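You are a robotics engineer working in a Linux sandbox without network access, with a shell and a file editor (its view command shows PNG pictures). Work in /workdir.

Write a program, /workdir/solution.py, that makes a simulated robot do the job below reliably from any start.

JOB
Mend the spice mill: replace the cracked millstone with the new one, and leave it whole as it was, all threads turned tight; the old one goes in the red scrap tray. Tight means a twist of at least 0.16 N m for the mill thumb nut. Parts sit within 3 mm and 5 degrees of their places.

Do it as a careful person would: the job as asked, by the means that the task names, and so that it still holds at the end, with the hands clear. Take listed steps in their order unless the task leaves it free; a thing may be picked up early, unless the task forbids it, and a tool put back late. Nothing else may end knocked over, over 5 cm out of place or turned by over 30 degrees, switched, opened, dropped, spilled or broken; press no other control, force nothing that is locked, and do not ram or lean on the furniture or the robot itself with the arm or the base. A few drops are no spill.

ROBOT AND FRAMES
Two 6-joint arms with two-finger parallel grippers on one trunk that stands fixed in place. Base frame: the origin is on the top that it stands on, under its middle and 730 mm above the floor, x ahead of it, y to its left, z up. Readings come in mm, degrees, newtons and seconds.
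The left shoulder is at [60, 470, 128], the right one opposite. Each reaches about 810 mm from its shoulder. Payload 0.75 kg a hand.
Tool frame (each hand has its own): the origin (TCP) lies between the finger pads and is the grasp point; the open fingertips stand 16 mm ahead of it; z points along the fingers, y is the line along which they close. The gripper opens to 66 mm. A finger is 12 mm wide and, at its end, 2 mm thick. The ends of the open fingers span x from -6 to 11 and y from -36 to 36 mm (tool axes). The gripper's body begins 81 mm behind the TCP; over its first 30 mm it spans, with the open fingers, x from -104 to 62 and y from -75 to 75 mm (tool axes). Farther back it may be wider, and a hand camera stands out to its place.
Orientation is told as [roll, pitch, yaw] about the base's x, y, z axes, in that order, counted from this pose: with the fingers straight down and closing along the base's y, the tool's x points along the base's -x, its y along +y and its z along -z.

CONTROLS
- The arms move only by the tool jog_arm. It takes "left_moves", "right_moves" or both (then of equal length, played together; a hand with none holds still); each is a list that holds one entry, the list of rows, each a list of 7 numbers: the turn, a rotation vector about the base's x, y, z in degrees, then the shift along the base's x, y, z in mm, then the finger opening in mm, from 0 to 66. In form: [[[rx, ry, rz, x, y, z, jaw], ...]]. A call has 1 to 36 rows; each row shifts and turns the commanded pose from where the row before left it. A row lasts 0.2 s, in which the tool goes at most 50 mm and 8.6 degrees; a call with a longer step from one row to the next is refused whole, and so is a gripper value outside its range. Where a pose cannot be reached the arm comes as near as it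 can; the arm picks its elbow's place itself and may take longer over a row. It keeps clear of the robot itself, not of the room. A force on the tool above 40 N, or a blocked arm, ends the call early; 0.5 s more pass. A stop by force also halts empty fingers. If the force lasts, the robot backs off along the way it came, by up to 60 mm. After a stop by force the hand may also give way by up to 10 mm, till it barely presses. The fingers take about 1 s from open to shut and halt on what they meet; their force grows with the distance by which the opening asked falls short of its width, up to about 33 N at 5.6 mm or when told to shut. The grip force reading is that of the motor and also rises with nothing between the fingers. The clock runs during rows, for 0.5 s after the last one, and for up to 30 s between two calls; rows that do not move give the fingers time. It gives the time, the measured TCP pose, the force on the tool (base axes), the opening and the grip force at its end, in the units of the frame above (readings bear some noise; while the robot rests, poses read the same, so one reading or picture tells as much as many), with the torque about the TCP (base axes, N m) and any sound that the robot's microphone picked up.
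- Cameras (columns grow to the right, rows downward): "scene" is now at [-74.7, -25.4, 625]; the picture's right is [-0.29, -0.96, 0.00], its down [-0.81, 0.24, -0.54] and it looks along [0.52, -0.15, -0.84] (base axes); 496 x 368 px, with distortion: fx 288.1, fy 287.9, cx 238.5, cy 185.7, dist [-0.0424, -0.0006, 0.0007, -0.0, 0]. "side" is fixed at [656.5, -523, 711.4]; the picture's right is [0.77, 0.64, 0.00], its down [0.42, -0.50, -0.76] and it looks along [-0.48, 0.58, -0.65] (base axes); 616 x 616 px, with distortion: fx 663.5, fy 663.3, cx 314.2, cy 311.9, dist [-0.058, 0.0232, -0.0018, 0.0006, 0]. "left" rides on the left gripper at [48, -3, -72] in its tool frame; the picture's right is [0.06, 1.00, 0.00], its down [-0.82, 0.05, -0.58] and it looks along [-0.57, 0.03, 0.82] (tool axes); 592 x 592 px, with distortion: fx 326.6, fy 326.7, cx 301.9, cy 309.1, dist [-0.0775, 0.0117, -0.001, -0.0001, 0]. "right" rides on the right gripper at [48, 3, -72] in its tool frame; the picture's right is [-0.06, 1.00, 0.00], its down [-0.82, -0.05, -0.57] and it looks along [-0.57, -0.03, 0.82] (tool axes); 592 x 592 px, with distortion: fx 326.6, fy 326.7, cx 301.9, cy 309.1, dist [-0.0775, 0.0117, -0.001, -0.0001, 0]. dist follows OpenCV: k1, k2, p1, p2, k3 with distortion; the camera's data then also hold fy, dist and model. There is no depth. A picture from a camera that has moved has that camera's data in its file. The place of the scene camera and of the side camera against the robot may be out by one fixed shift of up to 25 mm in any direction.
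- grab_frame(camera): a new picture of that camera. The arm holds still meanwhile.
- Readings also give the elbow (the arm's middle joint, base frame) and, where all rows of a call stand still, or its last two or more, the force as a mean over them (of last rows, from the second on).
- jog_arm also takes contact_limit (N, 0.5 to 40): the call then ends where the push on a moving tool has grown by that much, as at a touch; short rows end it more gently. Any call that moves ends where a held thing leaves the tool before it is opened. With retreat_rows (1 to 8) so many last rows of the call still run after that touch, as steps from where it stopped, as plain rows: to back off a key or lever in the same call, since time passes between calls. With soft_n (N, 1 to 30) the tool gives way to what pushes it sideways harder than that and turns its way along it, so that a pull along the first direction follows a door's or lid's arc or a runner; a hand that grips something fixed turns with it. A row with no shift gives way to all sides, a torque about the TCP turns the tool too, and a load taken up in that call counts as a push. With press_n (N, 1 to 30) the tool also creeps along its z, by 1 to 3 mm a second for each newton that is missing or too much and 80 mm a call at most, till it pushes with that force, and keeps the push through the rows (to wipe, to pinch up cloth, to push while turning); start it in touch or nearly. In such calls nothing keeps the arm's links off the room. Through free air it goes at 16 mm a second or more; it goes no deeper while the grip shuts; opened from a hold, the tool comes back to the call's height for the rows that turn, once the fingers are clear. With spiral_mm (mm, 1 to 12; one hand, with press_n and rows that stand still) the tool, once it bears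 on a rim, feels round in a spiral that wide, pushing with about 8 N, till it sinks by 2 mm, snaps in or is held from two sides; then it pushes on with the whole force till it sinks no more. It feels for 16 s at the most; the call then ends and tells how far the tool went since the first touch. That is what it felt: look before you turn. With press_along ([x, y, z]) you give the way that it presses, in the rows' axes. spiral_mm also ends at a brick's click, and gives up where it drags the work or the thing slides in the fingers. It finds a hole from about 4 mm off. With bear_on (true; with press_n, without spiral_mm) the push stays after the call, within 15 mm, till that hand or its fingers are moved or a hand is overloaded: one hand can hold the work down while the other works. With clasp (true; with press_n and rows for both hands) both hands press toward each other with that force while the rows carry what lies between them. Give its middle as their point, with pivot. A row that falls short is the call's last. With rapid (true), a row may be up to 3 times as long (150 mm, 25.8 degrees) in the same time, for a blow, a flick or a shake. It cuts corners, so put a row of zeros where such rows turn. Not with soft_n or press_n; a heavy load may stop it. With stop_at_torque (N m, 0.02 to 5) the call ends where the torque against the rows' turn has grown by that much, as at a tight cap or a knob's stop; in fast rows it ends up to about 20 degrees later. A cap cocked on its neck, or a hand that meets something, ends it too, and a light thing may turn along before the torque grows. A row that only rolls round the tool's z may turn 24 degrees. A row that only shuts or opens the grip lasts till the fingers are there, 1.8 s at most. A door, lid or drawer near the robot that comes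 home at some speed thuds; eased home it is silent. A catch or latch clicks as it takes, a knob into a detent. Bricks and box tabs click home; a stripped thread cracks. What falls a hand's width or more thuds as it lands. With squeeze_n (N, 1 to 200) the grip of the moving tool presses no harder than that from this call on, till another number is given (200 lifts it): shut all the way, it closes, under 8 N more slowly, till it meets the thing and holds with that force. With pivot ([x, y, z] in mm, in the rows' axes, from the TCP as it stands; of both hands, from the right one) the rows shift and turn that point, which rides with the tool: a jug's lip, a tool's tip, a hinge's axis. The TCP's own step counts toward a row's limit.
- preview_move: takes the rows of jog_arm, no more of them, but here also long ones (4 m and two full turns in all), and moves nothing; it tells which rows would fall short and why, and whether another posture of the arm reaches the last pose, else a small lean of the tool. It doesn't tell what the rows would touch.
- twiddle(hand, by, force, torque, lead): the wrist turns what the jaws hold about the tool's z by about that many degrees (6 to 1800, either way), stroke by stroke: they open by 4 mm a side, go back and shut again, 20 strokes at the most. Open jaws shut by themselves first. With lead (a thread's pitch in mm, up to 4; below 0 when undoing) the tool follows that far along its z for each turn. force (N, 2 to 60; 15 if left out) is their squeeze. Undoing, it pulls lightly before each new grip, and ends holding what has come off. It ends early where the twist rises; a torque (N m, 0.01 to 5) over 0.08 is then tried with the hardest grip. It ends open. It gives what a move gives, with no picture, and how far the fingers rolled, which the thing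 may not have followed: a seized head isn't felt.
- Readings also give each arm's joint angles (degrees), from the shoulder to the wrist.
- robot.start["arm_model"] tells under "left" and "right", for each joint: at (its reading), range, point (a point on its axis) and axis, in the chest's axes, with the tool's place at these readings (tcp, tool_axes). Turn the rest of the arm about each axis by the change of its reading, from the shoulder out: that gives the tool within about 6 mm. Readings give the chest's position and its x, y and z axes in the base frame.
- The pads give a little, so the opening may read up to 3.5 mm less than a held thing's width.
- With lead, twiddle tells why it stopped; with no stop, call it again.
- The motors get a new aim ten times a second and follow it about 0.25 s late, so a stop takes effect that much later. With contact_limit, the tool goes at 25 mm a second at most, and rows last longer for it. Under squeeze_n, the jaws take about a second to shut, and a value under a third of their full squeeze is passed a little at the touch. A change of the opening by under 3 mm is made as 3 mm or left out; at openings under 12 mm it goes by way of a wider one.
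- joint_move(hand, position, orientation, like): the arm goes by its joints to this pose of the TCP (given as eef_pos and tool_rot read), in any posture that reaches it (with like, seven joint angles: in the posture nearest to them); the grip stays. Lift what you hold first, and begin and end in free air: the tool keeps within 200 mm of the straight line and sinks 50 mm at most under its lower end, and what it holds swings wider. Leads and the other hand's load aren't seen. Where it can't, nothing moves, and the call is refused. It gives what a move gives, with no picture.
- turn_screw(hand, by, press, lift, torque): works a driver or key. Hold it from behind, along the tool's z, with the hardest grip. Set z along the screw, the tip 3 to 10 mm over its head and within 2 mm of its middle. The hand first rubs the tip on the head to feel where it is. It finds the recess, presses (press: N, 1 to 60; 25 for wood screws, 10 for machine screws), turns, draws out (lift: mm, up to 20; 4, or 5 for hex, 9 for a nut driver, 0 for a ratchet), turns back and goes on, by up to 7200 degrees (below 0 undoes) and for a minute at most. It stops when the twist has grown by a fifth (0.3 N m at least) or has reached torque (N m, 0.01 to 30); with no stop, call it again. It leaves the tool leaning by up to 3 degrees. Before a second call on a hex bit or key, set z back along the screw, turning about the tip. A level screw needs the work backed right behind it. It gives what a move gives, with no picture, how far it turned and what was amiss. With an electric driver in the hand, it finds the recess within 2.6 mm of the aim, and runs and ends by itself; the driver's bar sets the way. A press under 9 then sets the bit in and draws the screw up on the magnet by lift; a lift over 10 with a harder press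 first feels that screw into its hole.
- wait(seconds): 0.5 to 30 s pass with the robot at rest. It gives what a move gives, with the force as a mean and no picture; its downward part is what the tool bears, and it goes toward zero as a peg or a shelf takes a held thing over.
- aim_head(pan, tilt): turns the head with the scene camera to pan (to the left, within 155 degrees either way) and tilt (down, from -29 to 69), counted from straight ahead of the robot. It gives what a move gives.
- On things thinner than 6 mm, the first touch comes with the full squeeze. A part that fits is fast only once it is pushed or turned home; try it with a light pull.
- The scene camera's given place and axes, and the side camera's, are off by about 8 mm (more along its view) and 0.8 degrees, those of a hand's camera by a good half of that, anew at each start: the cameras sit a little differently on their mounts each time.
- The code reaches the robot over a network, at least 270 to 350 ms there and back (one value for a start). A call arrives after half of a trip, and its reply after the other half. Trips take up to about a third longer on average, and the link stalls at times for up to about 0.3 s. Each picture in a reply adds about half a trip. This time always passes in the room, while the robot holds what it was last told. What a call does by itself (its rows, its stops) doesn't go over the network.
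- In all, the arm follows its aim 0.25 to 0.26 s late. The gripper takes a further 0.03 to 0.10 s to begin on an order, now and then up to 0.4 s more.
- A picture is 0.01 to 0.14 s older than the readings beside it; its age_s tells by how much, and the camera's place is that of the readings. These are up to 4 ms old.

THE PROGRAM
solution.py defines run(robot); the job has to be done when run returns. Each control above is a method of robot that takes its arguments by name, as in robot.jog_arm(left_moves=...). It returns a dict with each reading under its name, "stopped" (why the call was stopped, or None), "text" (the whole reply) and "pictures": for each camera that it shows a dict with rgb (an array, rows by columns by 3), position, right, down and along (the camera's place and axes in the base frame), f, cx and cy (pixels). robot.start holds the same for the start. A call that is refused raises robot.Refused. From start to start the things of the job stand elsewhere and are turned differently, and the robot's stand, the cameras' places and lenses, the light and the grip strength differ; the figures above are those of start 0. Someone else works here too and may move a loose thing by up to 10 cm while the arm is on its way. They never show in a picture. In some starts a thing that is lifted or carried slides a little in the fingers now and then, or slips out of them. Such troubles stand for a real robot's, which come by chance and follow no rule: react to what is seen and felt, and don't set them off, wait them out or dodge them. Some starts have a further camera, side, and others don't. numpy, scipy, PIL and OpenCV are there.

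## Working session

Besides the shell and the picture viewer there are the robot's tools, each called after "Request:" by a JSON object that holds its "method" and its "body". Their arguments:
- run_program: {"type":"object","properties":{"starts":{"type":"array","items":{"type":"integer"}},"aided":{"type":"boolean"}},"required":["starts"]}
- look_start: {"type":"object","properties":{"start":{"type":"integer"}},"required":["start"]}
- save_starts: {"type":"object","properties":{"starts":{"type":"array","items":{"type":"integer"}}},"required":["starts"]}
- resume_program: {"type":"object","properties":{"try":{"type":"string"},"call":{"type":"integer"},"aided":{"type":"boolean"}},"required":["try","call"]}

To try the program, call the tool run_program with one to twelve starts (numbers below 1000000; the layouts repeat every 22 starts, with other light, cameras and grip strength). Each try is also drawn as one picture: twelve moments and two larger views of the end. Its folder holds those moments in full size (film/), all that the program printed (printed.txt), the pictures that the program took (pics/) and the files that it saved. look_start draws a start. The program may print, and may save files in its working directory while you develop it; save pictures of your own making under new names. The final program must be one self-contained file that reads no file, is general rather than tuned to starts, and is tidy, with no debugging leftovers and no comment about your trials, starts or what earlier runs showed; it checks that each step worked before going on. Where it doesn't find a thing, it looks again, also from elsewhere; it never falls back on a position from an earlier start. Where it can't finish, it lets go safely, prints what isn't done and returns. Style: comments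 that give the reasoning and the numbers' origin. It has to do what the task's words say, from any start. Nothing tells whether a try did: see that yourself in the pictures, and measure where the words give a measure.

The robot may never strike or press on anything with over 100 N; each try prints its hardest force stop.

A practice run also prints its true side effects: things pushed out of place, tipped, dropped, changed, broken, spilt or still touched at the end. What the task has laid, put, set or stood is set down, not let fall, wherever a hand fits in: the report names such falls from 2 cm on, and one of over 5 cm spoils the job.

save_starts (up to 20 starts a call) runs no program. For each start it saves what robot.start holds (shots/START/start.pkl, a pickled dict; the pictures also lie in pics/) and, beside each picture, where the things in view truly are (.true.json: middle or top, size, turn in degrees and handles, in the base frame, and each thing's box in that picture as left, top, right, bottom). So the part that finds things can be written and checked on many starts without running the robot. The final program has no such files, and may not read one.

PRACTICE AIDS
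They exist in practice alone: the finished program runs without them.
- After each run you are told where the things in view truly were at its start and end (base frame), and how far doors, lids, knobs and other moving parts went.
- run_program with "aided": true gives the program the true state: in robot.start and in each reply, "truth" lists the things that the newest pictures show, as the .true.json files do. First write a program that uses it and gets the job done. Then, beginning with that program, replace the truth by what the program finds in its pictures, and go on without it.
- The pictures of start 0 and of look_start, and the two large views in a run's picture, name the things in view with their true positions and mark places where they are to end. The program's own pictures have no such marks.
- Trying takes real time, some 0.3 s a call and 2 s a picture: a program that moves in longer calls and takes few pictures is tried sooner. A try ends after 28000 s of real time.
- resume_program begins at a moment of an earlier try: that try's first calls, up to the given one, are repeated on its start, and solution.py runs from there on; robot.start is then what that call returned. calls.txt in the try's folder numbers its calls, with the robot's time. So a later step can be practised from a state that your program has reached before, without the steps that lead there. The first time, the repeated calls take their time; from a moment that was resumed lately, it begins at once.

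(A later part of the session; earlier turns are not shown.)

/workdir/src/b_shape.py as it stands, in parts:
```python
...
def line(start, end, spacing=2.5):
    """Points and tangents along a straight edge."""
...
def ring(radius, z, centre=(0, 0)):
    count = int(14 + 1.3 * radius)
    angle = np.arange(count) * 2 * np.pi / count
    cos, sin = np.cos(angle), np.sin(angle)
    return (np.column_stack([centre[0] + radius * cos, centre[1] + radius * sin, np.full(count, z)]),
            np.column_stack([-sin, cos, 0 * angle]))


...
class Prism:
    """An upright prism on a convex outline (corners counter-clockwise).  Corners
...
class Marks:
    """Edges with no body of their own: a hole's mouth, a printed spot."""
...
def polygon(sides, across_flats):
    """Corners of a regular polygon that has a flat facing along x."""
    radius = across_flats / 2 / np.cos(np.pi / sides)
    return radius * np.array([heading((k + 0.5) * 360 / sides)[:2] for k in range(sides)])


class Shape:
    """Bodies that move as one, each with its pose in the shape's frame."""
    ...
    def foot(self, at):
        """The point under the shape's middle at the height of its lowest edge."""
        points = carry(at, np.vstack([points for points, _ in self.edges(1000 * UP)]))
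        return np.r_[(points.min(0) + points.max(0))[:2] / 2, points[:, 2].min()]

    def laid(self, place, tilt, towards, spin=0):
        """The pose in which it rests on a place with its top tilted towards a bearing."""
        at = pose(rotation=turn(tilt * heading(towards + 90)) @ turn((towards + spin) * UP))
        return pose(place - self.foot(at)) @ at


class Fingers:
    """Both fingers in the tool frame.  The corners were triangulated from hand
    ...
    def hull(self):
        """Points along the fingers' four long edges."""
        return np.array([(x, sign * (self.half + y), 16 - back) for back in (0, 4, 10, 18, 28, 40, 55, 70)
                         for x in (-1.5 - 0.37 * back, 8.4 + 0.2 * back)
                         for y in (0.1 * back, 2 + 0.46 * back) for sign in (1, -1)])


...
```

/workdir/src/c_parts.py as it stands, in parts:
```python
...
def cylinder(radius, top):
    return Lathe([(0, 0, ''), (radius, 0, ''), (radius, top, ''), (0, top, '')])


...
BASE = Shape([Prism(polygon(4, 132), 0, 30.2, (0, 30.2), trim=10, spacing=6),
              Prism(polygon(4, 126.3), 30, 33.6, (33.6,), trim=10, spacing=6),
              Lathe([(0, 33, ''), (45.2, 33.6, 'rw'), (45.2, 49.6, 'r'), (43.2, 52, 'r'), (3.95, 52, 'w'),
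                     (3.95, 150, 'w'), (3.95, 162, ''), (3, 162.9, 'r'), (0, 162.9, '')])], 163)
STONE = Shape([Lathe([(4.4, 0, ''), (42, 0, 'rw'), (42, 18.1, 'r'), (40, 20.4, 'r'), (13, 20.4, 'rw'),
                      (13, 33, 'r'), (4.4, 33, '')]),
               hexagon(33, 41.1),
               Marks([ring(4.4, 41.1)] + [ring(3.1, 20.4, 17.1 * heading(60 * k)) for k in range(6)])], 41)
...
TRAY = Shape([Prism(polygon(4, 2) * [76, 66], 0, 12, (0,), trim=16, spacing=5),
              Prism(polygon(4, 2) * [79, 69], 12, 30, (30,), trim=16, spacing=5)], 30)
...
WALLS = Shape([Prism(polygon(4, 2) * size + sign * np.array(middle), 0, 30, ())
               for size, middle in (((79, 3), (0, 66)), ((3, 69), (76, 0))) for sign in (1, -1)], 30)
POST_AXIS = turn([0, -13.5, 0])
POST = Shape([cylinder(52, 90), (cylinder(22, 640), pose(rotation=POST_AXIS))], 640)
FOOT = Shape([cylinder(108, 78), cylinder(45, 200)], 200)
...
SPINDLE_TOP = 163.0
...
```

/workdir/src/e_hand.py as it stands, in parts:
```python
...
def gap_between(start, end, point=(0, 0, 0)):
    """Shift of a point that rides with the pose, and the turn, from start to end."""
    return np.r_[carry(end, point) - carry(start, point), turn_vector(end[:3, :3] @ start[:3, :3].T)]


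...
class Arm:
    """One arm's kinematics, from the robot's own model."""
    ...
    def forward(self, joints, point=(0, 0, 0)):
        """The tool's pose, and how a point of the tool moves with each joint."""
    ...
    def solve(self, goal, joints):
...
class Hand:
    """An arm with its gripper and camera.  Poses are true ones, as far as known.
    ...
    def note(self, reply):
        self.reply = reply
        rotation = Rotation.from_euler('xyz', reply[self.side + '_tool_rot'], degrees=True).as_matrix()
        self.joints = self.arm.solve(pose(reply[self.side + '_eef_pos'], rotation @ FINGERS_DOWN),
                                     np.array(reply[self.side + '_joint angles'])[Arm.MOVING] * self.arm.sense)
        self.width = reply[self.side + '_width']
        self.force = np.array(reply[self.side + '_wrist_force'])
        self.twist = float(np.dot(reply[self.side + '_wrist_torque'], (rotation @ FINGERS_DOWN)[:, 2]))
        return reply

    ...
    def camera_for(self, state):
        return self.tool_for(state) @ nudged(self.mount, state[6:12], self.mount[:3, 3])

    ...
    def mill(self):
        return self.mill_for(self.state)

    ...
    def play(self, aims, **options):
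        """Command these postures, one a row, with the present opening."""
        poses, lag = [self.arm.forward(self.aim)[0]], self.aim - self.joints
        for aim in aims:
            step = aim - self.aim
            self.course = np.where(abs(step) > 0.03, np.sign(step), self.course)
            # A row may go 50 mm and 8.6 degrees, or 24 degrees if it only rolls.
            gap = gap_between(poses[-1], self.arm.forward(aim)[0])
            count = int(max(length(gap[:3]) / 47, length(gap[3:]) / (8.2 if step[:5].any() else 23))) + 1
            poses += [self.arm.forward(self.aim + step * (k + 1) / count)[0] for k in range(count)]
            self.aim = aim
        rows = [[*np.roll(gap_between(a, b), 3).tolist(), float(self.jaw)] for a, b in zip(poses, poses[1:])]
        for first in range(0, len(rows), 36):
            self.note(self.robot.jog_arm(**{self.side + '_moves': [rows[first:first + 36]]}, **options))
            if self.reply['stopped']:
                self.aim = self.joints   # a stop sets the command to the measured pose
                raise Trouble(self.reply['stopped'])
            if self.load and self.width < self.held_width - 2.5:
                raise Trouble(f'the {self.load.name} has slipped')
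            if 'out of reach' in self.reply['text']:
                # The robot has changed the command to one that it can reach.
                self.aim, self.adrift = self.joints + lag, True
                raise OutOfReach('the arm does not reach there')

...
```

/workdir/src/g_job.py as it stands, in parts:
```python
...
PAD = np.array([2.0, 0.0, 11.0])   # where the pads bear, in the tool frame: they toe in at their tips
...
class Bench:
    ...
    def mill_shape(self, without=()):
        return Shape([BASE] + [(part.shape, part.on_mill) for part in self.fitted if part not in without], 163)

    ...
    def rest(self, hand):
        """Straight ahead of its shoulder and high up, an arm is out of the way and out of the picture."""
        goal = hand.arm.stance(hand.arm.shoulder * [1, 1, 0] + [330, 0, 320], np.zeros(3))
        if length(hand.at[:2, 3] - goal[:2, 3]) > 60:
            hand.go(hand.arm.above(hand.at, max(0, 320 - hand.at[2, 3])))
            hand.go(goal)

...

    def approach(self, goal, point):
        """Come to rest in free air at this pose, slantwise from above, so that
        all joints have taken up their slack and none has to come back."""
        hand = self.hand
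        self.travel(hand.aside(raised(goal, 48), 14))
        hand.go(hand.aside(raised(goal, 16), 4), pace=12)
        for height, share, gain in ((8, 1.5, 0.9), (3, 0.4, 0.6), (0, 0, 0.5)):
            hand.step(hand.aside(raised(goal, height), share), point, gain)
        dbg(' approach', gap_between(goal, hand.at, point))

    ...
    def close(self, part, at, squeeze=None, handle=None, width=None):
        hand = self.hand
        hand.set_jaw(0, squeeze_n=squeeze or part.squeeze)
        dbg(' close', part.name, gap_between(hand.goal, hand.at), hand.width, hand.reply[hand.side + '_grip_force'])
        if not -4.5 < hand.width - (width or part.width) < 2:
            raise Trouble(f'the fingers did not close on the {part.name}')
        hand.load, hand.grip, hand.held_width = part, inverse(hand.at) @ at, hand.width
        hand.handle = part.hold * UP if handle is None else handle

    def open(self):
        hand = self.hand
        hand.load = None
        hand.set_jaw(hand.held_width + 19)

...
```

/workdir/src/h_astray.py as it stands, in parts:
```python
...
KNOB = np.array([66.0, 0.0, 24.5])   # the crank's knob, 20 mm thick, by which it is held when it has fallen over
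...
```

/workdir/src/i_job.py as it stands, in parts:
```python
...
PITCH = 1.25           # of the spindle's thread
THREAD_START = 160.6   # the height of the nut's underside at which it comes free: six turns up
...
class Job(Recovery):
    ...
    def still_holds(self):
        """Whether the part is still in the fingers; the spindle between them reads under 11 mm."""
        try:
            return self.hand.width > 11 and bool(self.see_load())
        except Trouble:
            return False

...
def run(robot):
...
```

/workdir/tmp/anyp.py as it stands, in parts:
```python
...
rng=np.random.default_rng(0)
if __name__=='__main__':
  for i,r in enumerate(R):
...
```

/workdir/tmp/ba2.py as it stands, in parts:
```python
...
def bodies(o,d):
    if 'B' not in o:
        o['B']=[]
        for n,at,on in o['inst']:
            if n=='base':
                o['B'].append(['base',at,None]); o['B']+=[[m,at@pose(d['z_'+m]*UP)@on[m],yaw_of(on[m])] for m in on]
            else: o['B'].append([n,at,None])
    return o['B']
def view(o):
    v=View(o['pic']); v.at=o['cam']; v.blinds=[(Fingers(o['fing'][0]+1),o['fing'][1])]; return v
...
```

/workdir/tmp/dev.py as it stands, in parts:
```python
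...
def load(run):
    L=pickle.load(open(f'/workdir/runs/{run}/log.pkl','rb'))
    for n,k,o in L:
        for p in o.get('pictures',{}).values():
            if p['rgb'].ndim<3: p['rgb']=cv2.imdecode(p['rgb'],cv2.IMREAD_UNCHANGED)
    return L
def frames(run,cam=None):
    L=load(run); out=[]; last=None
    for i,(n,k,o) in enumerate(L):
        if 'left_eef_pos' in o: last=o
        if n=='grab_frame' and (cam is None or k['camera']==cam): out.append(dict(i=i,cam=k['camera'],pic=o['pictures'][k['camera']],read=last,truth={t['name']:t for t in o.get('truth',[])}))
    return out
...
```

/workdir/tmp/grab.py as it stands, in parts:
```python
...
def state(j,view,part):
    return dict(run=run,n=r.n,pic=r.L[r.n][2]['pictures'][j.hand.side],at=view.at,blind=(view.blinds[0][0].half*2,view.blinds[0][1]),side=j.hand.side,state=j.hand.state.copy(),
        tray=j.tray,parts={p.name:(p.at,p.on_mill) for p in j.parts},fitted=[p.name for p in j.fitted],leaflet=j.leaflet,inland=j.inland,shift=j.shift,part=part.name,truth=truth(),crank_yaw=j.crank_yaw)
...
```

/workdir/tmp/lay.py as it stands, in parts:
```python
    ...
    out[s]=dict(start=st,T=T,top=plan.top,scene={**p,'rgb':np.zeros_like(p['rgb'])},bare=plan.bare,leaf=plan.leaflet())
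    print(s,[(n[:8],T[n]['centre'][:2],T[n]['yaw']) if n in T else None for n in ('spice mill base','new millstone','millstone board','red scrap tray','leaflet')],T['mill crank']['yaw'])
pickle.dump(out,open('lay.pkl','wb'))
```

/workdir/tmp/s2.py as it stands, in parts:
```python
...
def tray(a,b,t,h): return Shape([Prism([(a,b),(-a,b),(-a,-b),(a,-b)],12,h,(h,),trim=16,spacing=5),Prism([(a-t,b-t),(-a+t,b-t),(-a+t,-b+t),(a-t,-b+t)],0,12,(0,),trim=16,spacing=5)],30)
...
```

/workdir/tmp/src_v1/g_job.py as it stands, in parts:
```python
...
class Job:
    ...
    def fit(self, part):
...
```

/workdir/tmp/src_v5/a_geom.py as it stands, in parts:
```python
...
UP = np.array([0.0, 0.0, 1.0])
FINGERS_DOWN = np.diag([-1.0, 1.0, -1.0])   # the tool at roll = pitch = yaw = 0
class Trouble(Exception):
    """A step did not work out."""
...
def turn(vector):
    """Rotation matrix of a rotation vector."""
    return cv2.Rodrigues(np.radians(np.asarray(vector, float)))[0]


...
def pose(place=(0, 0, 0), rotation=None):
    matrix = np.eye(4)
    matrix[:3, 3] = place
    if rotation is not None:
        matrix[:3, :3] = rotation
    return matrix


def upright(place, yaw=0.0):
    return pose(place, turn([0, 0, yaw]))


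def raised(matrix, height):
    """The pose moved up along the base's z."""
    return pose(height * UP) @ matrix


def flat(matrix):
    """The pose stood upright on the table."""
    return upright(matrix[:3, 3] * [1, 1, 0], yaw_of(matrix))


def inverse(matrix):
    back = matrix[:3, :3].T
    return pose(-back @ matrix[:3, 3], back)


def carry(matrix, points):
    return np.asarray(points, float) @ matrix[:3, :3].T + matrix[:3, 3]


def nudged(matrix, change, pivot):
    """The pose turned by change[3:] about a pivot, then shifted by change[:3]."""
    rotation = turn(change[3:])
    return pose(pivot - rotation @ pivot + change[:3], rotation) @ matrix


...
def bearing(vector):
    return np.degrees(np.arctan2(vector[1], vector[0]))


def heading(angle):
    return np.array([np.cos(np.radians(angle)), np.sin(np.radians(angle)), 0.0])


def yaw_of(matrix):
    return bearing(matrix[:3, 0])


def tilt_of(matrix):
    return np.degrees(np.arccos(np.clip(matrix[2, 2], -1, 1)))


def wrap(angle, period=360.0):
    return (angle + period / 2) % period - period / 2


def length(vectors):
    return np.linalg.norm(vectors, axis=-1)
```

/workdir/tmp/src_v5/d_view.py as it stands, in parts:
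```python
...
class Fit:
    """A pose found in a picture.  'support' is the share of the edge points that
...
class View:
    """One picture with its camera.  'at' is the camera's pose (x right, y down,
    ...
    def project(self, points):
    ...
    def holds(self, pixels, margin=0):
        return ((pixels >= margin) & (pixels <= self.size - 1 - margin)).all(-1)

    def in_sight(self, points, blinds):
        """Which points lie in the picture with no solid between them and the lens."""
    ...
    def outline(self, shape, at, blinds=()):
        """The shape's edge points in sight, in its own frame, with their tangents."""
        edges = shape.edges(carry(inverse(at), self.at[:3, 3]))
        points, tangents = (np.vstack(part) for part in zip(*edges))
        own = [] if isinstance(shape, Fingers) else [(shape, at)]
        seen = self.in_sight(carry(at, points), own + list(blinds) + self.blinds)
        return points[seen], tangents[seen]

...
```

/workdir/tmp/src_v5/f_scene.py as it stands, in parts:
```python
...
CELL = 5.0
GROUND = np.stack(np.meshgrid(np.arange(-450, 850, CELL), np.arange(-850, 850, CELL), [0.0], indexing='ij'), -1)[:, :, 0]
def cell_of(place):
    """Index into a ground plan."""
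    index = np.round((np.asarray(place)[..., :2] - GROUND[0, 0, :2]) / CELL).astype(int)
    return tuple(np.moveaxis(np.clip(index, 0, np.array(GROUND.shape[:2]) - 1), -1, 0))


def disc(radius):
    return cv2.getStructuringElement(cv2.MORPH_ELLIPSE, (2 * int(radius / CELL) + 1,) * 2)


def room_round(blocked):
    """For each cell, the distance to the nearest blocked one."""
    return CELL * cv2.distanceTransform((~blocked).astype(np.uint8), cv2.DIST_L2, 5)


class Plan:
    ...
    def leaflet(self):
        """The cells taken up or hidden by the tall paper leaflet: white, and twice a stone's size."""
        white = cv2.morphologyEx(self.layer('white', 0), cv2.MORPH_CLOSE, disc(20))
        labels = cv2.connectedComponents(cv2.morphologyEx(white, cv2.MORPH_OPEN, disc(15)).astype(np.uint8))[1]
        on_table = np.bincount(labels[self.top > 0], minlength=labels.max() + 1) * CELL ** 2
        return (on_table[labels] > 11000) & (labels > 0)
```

```bash
cd /workdir/tmp && cat > ksim.py <<'E'
# kinematic stand-in for the robot, to test the planning.  usage: ksim.py mode seeds [-v]
import os; os.environ['OMP_NUM_THREADS']=os.environ['OPENBLAS_NUM_THREADS']='1'
from dev import *
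import copy, traceback, io, contextlib
cv2.setNumThreads(1)
LAY=pickle.load(open('/workdir/tmp/lay.pkl','rb'))
FILL={(13,'red scrap tray'):(526,108,43),(16,'leaflet'):(-219,20,98),(19,'millstone board'):(85,-214,91),(19,'leaflet'):(-221,-46,74),(12,'leaflet'):(-200,0,90),(15,'leaflet'):(-200,-30,90),(18,'leaflet'):(-220,0,90)}
VERB='-v' in sys.argv; S=None
def dbg(*a):
    if VERB and not any(a[0].startswith(k) for k in (' lower',' rise',' again',' tighten',' stroke',' regrip','  centre',' approach',' opened',' close')): print(f'[{S.n} {S.clock:.0f}]',*[round(float(x),1) if isinstance(x,(float,np.floating)) else x for x in a])
def fz(h): return ''
def tru(n): return ''
BOARD=Shape([Prism(polygon(4,130),0,10,(0,10))],10)
class Tent:
    def gaps(s,p): return np.max([abs(p[:,0])-210,(abs(p[:,1])-96*(1-p[:,2]/265))*0.94,p[:,2]-265],0)
    def solid(s,p): return s.gaps(p.reshape(-1,3)).reshape(p.shape[:-1])<0
    def edges(s,eye): return [line((-210,y,z),(210,y,z),100) for y,z in ((-96,0),(96,0),(0,265))]+[(np.array([(x,y,z) for x in(-210,210) for y,z in ((-96,0),(96,0),(0,265))],float),np.zeros((6,3)))]
TENT=Shape([Tent()],265)
RPOST=Shape([cylinder(46,92),(cylinder(20,640),pose(rotation=POST_AXIS))],640); RFOOT=Shape([cylinder(118,88),cylinder(40,200)],200)
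SLIM=np.array([*itertools.product((-24,0,18),(-75,-50,-25,25,50,75),(-81,-111)),*itertools.product((-111,-85,-55),(-22,0,22),(-89,-114)),(66,0,-72),(66,0,-83),*itertools.product((-20,20),(-20,20),(-160,-210))],float)
def pts(shape): return np.vstack([p for p,_ in shape.edges(1000*UP)])
class Overtime(BaseException): pass
class Sim:
    class Refused(Exception): pass
    def __init__(s,seed,mode):
        rng=s.rng=np.random.default_rng(seed); l=s.l=seed%20; lay=s.lay=LAY[l]; s.start=lay['start']; s.mode=mode
        def get(n):
            t=lay['T'].get(n); x,y,a=(*t['centre'][:2],t['yaw']) if t else FILL[l,n]; return upright((x,y,0),a)
        for k in range(300):
            s.mill,stone,s.board,s.tray,s.leaf=[get(n) for n in ('spice mill base','new millstone','millstone board','red scrap tray','leaflet')]
            if seed<20: break
            jit=lambda at,d,a: upright(at[:3,3]+rng.uniform(-d,d,3)*[1,1,0],yaw_of(at)+rng.uniform(-a,a))
            s.mill=jit(s.mill,30,30 if seed%3 else 180); s.tray=jit(s.tray,35,30); b=jit(s.board,35,30); stone=b@upright((*rng.uniform(-55,55,2),0),rng.uniform(0,360)); s.board=b; s.leaf=jit(s.leaf,30,15)
            things=[(BASE,s.mill),(TRAY,s.tray),(BOARD,s.board),(TENT,s.leaf)]; robot=[(POST,np.eye(4))]+[(FOOT,pose((60,y,0))) for y in(-470,470)]
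            ok=all(b_.gaps(carry(inverse(q)@p,pts(a))).min()>12 for i,(a,p) in enumerate(things) for b_,q in things[i+1:]+robot)
            ok=ok and all(b_.gaps(carry(inverse(q)@stone,pts(STONE))).min()>15 for b_,q in things[:2]+things[3:]+robot) and TENT.gaps(carry(inverse(s.leaf),[s.mill[:3,3]]))[0]>170
            if ok and all(lay['top'][cell_of(p[:3,3])] for p in(s.mill,s.tray,stone)) and length(s.mill[:3,3])>128: break
        s.arms={h:Arm(s.start,h) for h in('left','right')}; s.q={}; s.cmd={}; s.act={}; s.w={}; s.held={}; s.force={}; s.tw={}; s.qa={}
        for h,a in s.arms.items():
            s.qa[h]=s.q[h]=np.array(s.start[h+'_joint angles'])[Arm.MOVING]*a.sense; s.act[h]=s.cmd[h]=a.forward(s.q[h])[0]; s.w[h]=66.; s.held[h]=None; s.force[h]=0; s.tw[h]=0
        s.stone=stone; s.n=0; s.clock=0; s.notes={}; s.err=np.r_[rng.normal(0,9,2),0]; s.slips=0; s.moved=False; s.events=[]
        s.scene=View(lay['scene']); s.views={h:View(s.start['pictures'][h]) for h in s.arms}
    def bind(s,j):
        s.j=j; s.at={p:s.mill@upright(p.seat*UP,0) for p in j.fitted}; s.on=list(j.fitted); s.at[j.new_stone]=s.stone
        d=-BOARD.gaps(carry(inverse(s.board),[s.stone[:3,3]-30*UP]))[0]
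        if d>0: s.at[j.new_stone]=raised(s.stone,10)
        elif d>-35:
            away=(s.stone-s.board)[:3,3]; s.at[j.new_stone]=nudged(raised(s.stone,6),np.r_[0,0,0,9*heading(bearing(away)+90)],s.stone[:3,3])
        s.nut=j.nut.seat-0.1; s.threaded=True
    def note(s,k,v=0):
        if k not in s.notes or v<s.notes[k][0]: s.notes[k]=(round(float(v)),s.n)
    def things(s,skip=()):
        return [('mill',BASE,s.mill),('tray',WALLS,s.tray),('leaflet',TENT,s.leaf),('board',BOARD,s.board)]+[(p.name,p.shape,a) for p,a in s.at.items() if p not in skip]
    def floor(s,p,at):
        if length((at-s.mill)[:2,3])<7 and tilt_of(at)<8 and at[2,3]>p.seat-9: return (THREAD_START if p is s.j.nut else p.seat)-at[2,3]
        f=p.shape.foot(at)
        return (4 if (abs(carry(inverse(s.tray),f)[:2])<(76,66)).all() else 10 if BOARD.gaps(carry(inverse(s.board),[f-50*UP]))[0]<0 else 0)-f[2]
    def settle(s,p,at):
        if length((at-s.mill)[:2,3])<7 and tilt_of(at)<8 and p.seat-9<at[2,3]<172:
            s.at[p]=upright(s.mill[:3,3]+(s.nut if p is s.j.nut and s.threaded else THREAD_START if p is s.j.nut else p.seat)*UP,yaw_of(at)); s.on+=[p]*(p not in s.on); return
        up=at[2,:3]; opts=[UP]+[p.shape.laid(np.zeros(3),t,0,sp)[2,:3] if p is s.j.crank else np.r_[np.sin(np.radians(t))*heading(bearing(up))[:2],np.cos(np.radians(t))] for t,sp in p.rests]
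        u=max(opts,key=lambda o:o@up); w=at[:3,:3]@u; ang=np.degrees(np.arccos(np.clip(w[2],-1,1))); ax=np.cross(w,UP)
        if ang>22: s.note('toppled '+p.name,-ang)
        at=nudged(at,np.r_[0,0,0,ax/(length(ax)+1e-9)*ang],p.shape.foot(at)); s.at[p]=raised(at,s.floor(p,at))
    def free_place(s,p,near,spread,lying):
        for k in range(400):
            t,sp=p.rests[s.rng.integers(len(p.rests))] if lying and p.rests else (0,0)
            place=near*[1,1,0]+np.r_[s.rng.normal(0,spread+k/3,2),0]; at=p.shape.laid(place,t,s.rng.uniform(0,360),sp); at=raised(at,s.floor(p,at)); P=carry(at,pts(p.shape))
            obs=[(b,q) for n,b,q in s.things([p]) if n!='board']+[(POST,np.eye(4))]+[(FOOT,pose((60,y,0))) for y in(-470,470)]
            if s.lay['top'][cell_of(place)] and all(b.gaps(carry(inverse(q),P)).min()>2 for b,q in obs) and BASE.gaps(carry(inverse(s.mill),[place]))[0]>0: return at
    def reply(s,stopped=None,text=''):
        o=dict(stopped=stopped,text=text,clock=s.clock,pictures={})
        if s.clock>4200: raise Overtime()
        for h,a in s.arms.items():
            T=s.act[h]; q=s.qa[h]*a.sense
            o.update({h+'_eef_pos':T[:3,3].tolist(),h+'_tool_rot':Rotation.from_matrix(T[:3,:3]@FINGERS_DOWN).as_euler('xyz',degrees=True).tolist(),h+'_joint angles':[*q[:2],0,*q[2:]],h+'_width':s.w[h],h+'_wrist_force':[0,0,s.force[h]],h+'_wrist_torque':(T[:3,2]*s.tw[h]).tolist(),h+'_grip_force':0})
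        return o
    def selfgap(s,h,T):
        P=carry(T,np.vstack([Fingers(s.w[h]).hull(),SLIM])); return min(RPOST.gaps(P).min(),*(RFOOT.gaps(P-[60,y,0]).min() for y in(-470,470)))
    def clash(s,h,T,q):
        p=s.held[h] and s.held[h][0]; F=carry(T,Fingers(s.w[h]).hull()); B=carry(T,SLIM); a=s.arms[h]
        wrist=carry(T,[0,0,-200]); out=heading(q[0]); elbow=a.shoulder+305*(np.sin(np.radians(q[1]+11.3))*out+np.cos(np.radians(q[1]+11.3))*UP); A=np.linspace(elbow,wrist,8)
        L=carry(s.at[p],pts(p.shape)[::4]) if p else None
        for n,b,at in s.things([p]):
            if length((at-T)[:2,3])>260 and n!='leaflet': continue
            inv=inverse(at); g=b.gaps(carry(inv,np.vstack([F,B])))
            if g[:len(F)].min()<-1.5 and b.solid(carry(inv,F)).any(): s.note('fingers/'+n,g[:len(F)].min())
            if g[len(F):].min()<2: s.note('body/'+n,g[len(F):].min())
            if n=='leaflet' and b.gaps(carry(inv,A)).min()<35: s.note('arm/leaflet',b.gaps(carry(inv,A)).min()-35)
            if p and length((s.at[p]-s.mill)[:2,3])>8 and b.solid(carry(inv,L)).sum()>2 and not(n=='board' and s.at[p][2,3]>3): s.note(p.name+'/'+n,b.gaps(carry(inv,L)).min())
        if p and RPOST.gaps(L).min()<0: s.note(p.name+'/post',RPOST.gaps(L).min())
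        if min(F[:,2].min(),B[:,2].min())<-1.5: s.note('hand/table',min(F[:,2].min(),B[:,2].min()))
    def place(s,h):
        a=s.arms[h]; T=s.cmd[h]; T=raised(T,-length((T[:3,3]-a.shoulder)[:2])**2/20000); s.force[h]=0
        if s.held[h]:
            p,g=s.held[h]
            if p is s.j.nut and s.threaded: s.force[h]=float(np.clip(3*(s.nut-(T@g)[2,3]),-16,0)); s.at[p]=upright(s.mill[:3,3]+s.nut*UP)
            else:
                pen=s.floor(p,T@g); s.force[h]=-2
                if pen>0 and not s.fresh: T=raised(T,pen); s.force[h]=3*pen
                s.at[p]=T@g
                if s.at[p][2,3]>p.shape.height+SPINDLE_TOP or length((s.at[p]-s.mill)[:2,3])>8: s.on=[x for x in s.on if x is not p]
                s.fresh=s.fresh and pen>-1
        s.act[h]=T
    def jog_arm(s,left_moves=None,right_moves=None,**k):
        h='left' if left_moves else 'right'; rows=(left_moves or right_moves)[0]; a=s.arms[h]; s.n+=1; s.clock+=0.95+0.2*len(rows); text=''; stopped=None
        assert len(rows)<=36
        for i,r in enumerate(rows):
            assert length(np.array(r[3:6]))<=50 and length(np.array(r[:3]))<=24.01
            T=pose(s.cmd[h][:3,3]+r[3:6],turn(r[:3])@s.cmd[h][:3,:3]); q=a.solve(T,s.q[h])
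            big=length(np.array(r[3:6]))>5 or length(np.array(r[:3]))>2 or i==len(rows)-1
            if (q<a.range[:,0]).any() or (q>a.range[:,1]).any() or abs(gap_between(a.forward(q)[0],T)).max()>2 or big and s.selfgap(h,T)<0:
                text='out of reach'; s.note('SHORT '+('body' if s.selfgap(h,T)<0 else 'joint')); dbg(' sim short',q,s.selfgap(h,T),T[:3,3]); break
            roll=q[5]-s.q[h][5]; s.cmd[h],s.q[h]=T,q; p=s.held[h] and s.held[h][0]
            if p is s.j.nut and p and length((s.at[p]-s.mill)[:2,3])<5:
                if not s.threaded and roll>1 and s.at[p][2,3]<THREAD_START+1: s.threaded=True; s.nut=THREAD_START
                if s.threaded:
                    s.nut-=roll*PITCH/360; s.tw[h]=-0.01*max(0,p.seat-s.nut)*360/PITCH
                    if s.nut>THREAD_START: s.threaded=False; s.held[h]=p,inverse(s.act[h])@upright(s.mill[:3,3]+THREAD_START*UP); s.fresh=True
            if big:
                s.place(h); s.clash(h,s.act[h],q)
                if p and s.mode in('slip','all') and s.slips<3 and not(p is s.j.nut and s.threaded) and s.force[h]<0 and s.floor(p,s.at[p])<-12 and s.rng.random()<length(np.array(r[3:6]))/5000:
                    s.slips+=1; s.held[h]=None; at=s.at[p]; s.w[h]=0
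                    if length((at-s.mill)[:2,3])<7 and at[2,3]<172: s.settle(p,at)
                    else: s.on=[x for x in s.on if x is not p]; s.at[p]=s.free_place(p,at[:3,3],25,s.rng.random()<0.6)
                    s.events.append(f'slip {p.name[-6:]} {s.at[p][:2,3].round()} {tilt_of(s.at[p]):.0f} @{s.n}'); dbg('SIM',s.events[-1]); stopped='the held thing left the tool'; s.cmd[h]=s.act[h]; s.q[h]=a.solve(s.cmd[h],q); break
        jaw=rows[-1][6]
        if s.held[h] and jaw>s.w[h]+1:
            p=s.held[h][0]; fall=-s.floor(p,s.at[p]) if not(p is s.j.nut and s.threaded) else 0; s.held[h]=None; s.settle(p,s.at[p]); s.tw[h]=0
            if fall>15: s.note('dropped '+p.name,-fall)
        if not s.held[h] and not stopped:
            if jaw==0 and s.w[h]>0:
                pad=carry(s.act[h],PAD); c=[(length(carry(at,hd)-pad),p,w) for p,at in s.at.items() for hd,w in [(p.hold*UP,p.width)]+[(KNOB,20)]*(p is s.j.crank)]
                d,p,w=min(c,key=lambda x:x[0]+50*(x[1] is not s.j.nut and s.j.nut in s.on and x[1] in s.on)); s.w[h]=0
                if d<11: s.held[h]=p,inverse(s.act[h])@s.at[p]; s.w[h]=w; s.fresh=True
            else: s.w[h]=jaw
        s.place(h); s.qa[h]=a.solve(s.act[h],s.q[h])
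        return s.reply(stopped,text)
    def joint_move(s,hand,**k):
        s.n+=1; s.clock+=1; s.cmd[hand]=s.act[hand]; s.q[hand]=s.qa[hand]; s.place(hand); s.qa[hand]=s.arms[hand].solve(s.act[hand],s.q[hand]); return s.reply()
    def aim_head(s,**k): return s.reply()
    def shadow(s,shape,at):
        eye=s.scene.at[:3,3]; P=carry(at,pts(shape))-s.err; P[:,2]=np.minimum(P[:,2],560); G=eye+(P-eye)*(eye[2]/(eye[2]-P[:,2:]))
        m=np.zeros(GROUND.shape[:2],np.uint8); c=np.round((G[:,:2]-GROUND[0,0,:2])/CELL).astype(np.int32)[:,::-1]; cv2.fillConvexPoly(m,cv2.convexHull(np.ascontiguousarray(c)),1); return m>0
    def plan(s):
        s.n+=1; s.clock+=1.5; bare=s.lay['top']>0
        cyl=lambda r,z0,z1: Shape([Marks([ring(r,z0),ring(r,z1)])],z1)
        for b,at in [(b,at) for n,b,at in s.things() if n not in('tray','mill')]+[(TRAY,s.tray),(Shape(BASE.bodies[:2],1),s.mill),(cyl(46,30,52),s.mill),(cyl(5,52,163),s.mill),(cyl(50,0,70),np.eye(4)),(cyl(20,0,560),pose(rotation=POST_AXIS))]+[(c,pose((60,y,0))) for y in(-470,470) for c in(cyl(105,0,20),cyl(55,0,330))]+[(cyl(55,0,70),pose((-70,y,0))) for y in(-470,470)]:
            bare=bare&~s.shadow(b,at)
        class P: pass
        P.bare=cv2.morphologyEx(bare.astype(np.uint8),cv2.MORPH_OPEN,disc(10))>0; return P
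    def sees(s,view,p,blinds=()):
        at=s.at[p]; own=len(view.outline(p.shape,at,blinds)[0])
        others=[(b,q) for n,b,q in s.things([p]) if n not in('board',) and length((q-at)[:2,3])<230]
        return own>30 and len(view.outline(p.shape,at,others)[0])>0.55*own,own
def patch():
    def look(hand):
        S.n+=1; S.clock+=1.5; v=copy.copy(S.views[hand.side]); v.at=hand.camera_for(hand.state); v.blinds=[(Fingers(hand.width+(2 if hand.load else 0)),hand.at)]; return v
    Hand.look=look
    def survey(j):
        for hand in j.hands:
            if not hand.load: j.rest(hand)
        return S.plan()
    def find_things(j):
        j.bare=survey(j).bare; j.leaflet=room_round(S.shadow(TENT,S.leaf)&S.scene.holds(S.scene.project(GROUND))); j.inland=room_round(S.lay['top']==0); e=pose(-S.err)
        j.mill,j.tray,j.new_stone.at=e@upright(S.mill[:3,3],wrap(yaw_of(S.mill),90)),e@S.tray,e@flat(S.at[j.new_stone])
    def see_mill(j,view,doubt=3.0,without=()):
        n=len(view.outline(j.mill_shape(without),j.hand.mill)[0])
        if n<60 or length((j.hand.mill-S.mill)[:2,3])>2.5*doubt+5: dbg(' sim: mill not seen',n); return False
        j.hand.state[12:]=*S.mill[:2,3],wrap(yaw_of(S.mill),90); return True
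    def see_part(j,view,p,guess,within,yaws=(0,),blinds=(),slant=3,least=.6):
        at=S.at[p]; m=p.shape.height/2*UP; d=carry(at,m)-carry(guess,m)
        ok=length(d[:2])<within*1.2+7 and abs(d[2])<14 and at[:3,2]@guess[:3,2]>np.cos(np.radians(10+slant)) and S.sees(view,p,blinds)[0]
        if not ok: dbg(' sim: not seen',p.name,d,S.sees(view,p,blinds))
        return Fit(at.copy(),.85,100,.7) if ok else None
    def see_on_mill(j,view,p,yaws=(0,)):
        f=see_part(j,view,p,j.hand.mill@p.on_mill,3,yaws,[(j.mill_shape([p]),j.hand.mill)])
        if f: p.on_mill=inverse(j.hand.mill)@f.at
        return f
    def see_load(j):
        h=j.hand; p=h.load; v=h.look()
        if not S.held[h.side] or S.held[h.side][0] is not p: raise Trouble(f'the {p.name} is not in the hand')
        h.grip,h.held_width=inverse(h.at)@S.at[p],h.width; v.blinds.append((p.shape,S.at[p])); return v
    def see_tray(j,view,within):
        n=len(view.outline(TRAY,j.tray)[0]); ok=length((j.tray-S.tray)[:2,3])<within*1.2+7
        if ok and n>15: j.tray=S.tray.copy()
        return ok or n<=15
    def credible(j,view,p,fit): return bool(fit) and view.in_sight(carry(fit.at,p.shape.stuff),view.blinds+[(j.mill_shape([p]),j.hand.mill)]).mean()>.4 and j.leaflet[cell_of(p.shape.foot(fit.at)-j.shift)]>0
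    def see_anyhow(j,view,p,place,within,heights):
        S.clock+=12; f=Fit(S.at[p].copy(),.8,100,.65)
        return f if abs((p.shape.foot(f.at)-place)[:2]).max()<within+8 and S.sees(view,p)[0] and credible(j,view,p,f) else None
    pick_up=Job.pick_up
    def moving(j,p,*a):
        if S.mode in('move','all') and not S.moved and S.rng.random()<.25:
            S.moved=True; at=S.free_place(p,S.at[p][:3,3]+S.rng.uniform(40,100)*heading(S.rng.uniform(0,360)),3,False)
            if length((at-S.at[p])[:2,3])<105 and tilt_of(S.at[p])<12: S.at[p]=at; S.events.append(f'move {p.name[-6:]} {at[:2,3].round()} @{S.n}'); dbg('SIM',S.events[-1])
        return pick_up(j,p,*a)
    for f in (survey,find_things,see_mill,see_part,see_on_mill,see_load,see_tray,credible,see_anyhow): setattr(Job,f.__name__,f)
    Job.see_fingers=lambda j,v:True; Job.pick_up=moving
    init=Job.__init__
    def bound(j,r): init(j,r); r.bind(j)
    Job.__init__=bound
def one(seed,mode):
    global S
    S=Sim(seed,mode); out=io.StringIO(); t=time.time()
    if VERB: print('mill',S.mill[:2,3],yaw_of(S.mill),'stone',S.stone[:2,3],'tray',S.tray[:2,3],'leaf',S.leaf[:2,3],yaw_of(S.leaf))
    try:
        with contextlib.redirect_stdout(sys.stdout if VERB else out): run(S)
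    except Overtime: print('OVERTIME',file=out)
    except Exception: print(traceback.format_exc()[-500:],file=out)
    j=S.j; ok=set(S.on)==set(j.parts)-{j.old_stone} and S.threaded and S.nut<j.nut.seat-.06 and length((S.at[j.old_stone]-S.tray)[:2,3])<40 and abs(wrap(yaw_of(S.at[j.crank])-yaw_of(S.mill)))<5
    lines=[l.replace('Trouble: ','').replace('the ','')[:60] for l in out.getvalue().split('\n') if l and 'mended' not in l]; lines=[f'{k}'+(f' x{n}' if (n:=len(list(g)))>1 else '') for k,g in itertools.groupby(lines)]
    print(seed,'L%d'%S.l,'ok' if ok else 'FAIL',f'{S.clock:.0f}s',S.notes or '',S.events or '',lines[:9] or '',flush=True)
patch()
if __name__=='__main__':
    for part in sys.argv[2].split(','):
        a=[int(x) for x in part.split(':')]
        for seed in range(*a) if len(a)>1 else a: one(seed,sys.argv[1])
E
time python3 ksim.py plain 5 -v | cut -c1-180 | head -120
```

```text
mill [176. -47.] 97.0 stone [ 197. -257.] tray [152. 193.] leaf [-240.  -20.] 74.0
5 L5 FAIL 15s   ['                ^^^^^^^^^^^^^^^^^^^^^^^^^^^^^^^^^^^^^^^^^^^^', '  File "/workdir/src/i_job.py", line 378, in work', '    result = self.persist(*self.left[0][1:])'
real	0m1.396s
user	0m1.185s
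sys	0m0.180s
```

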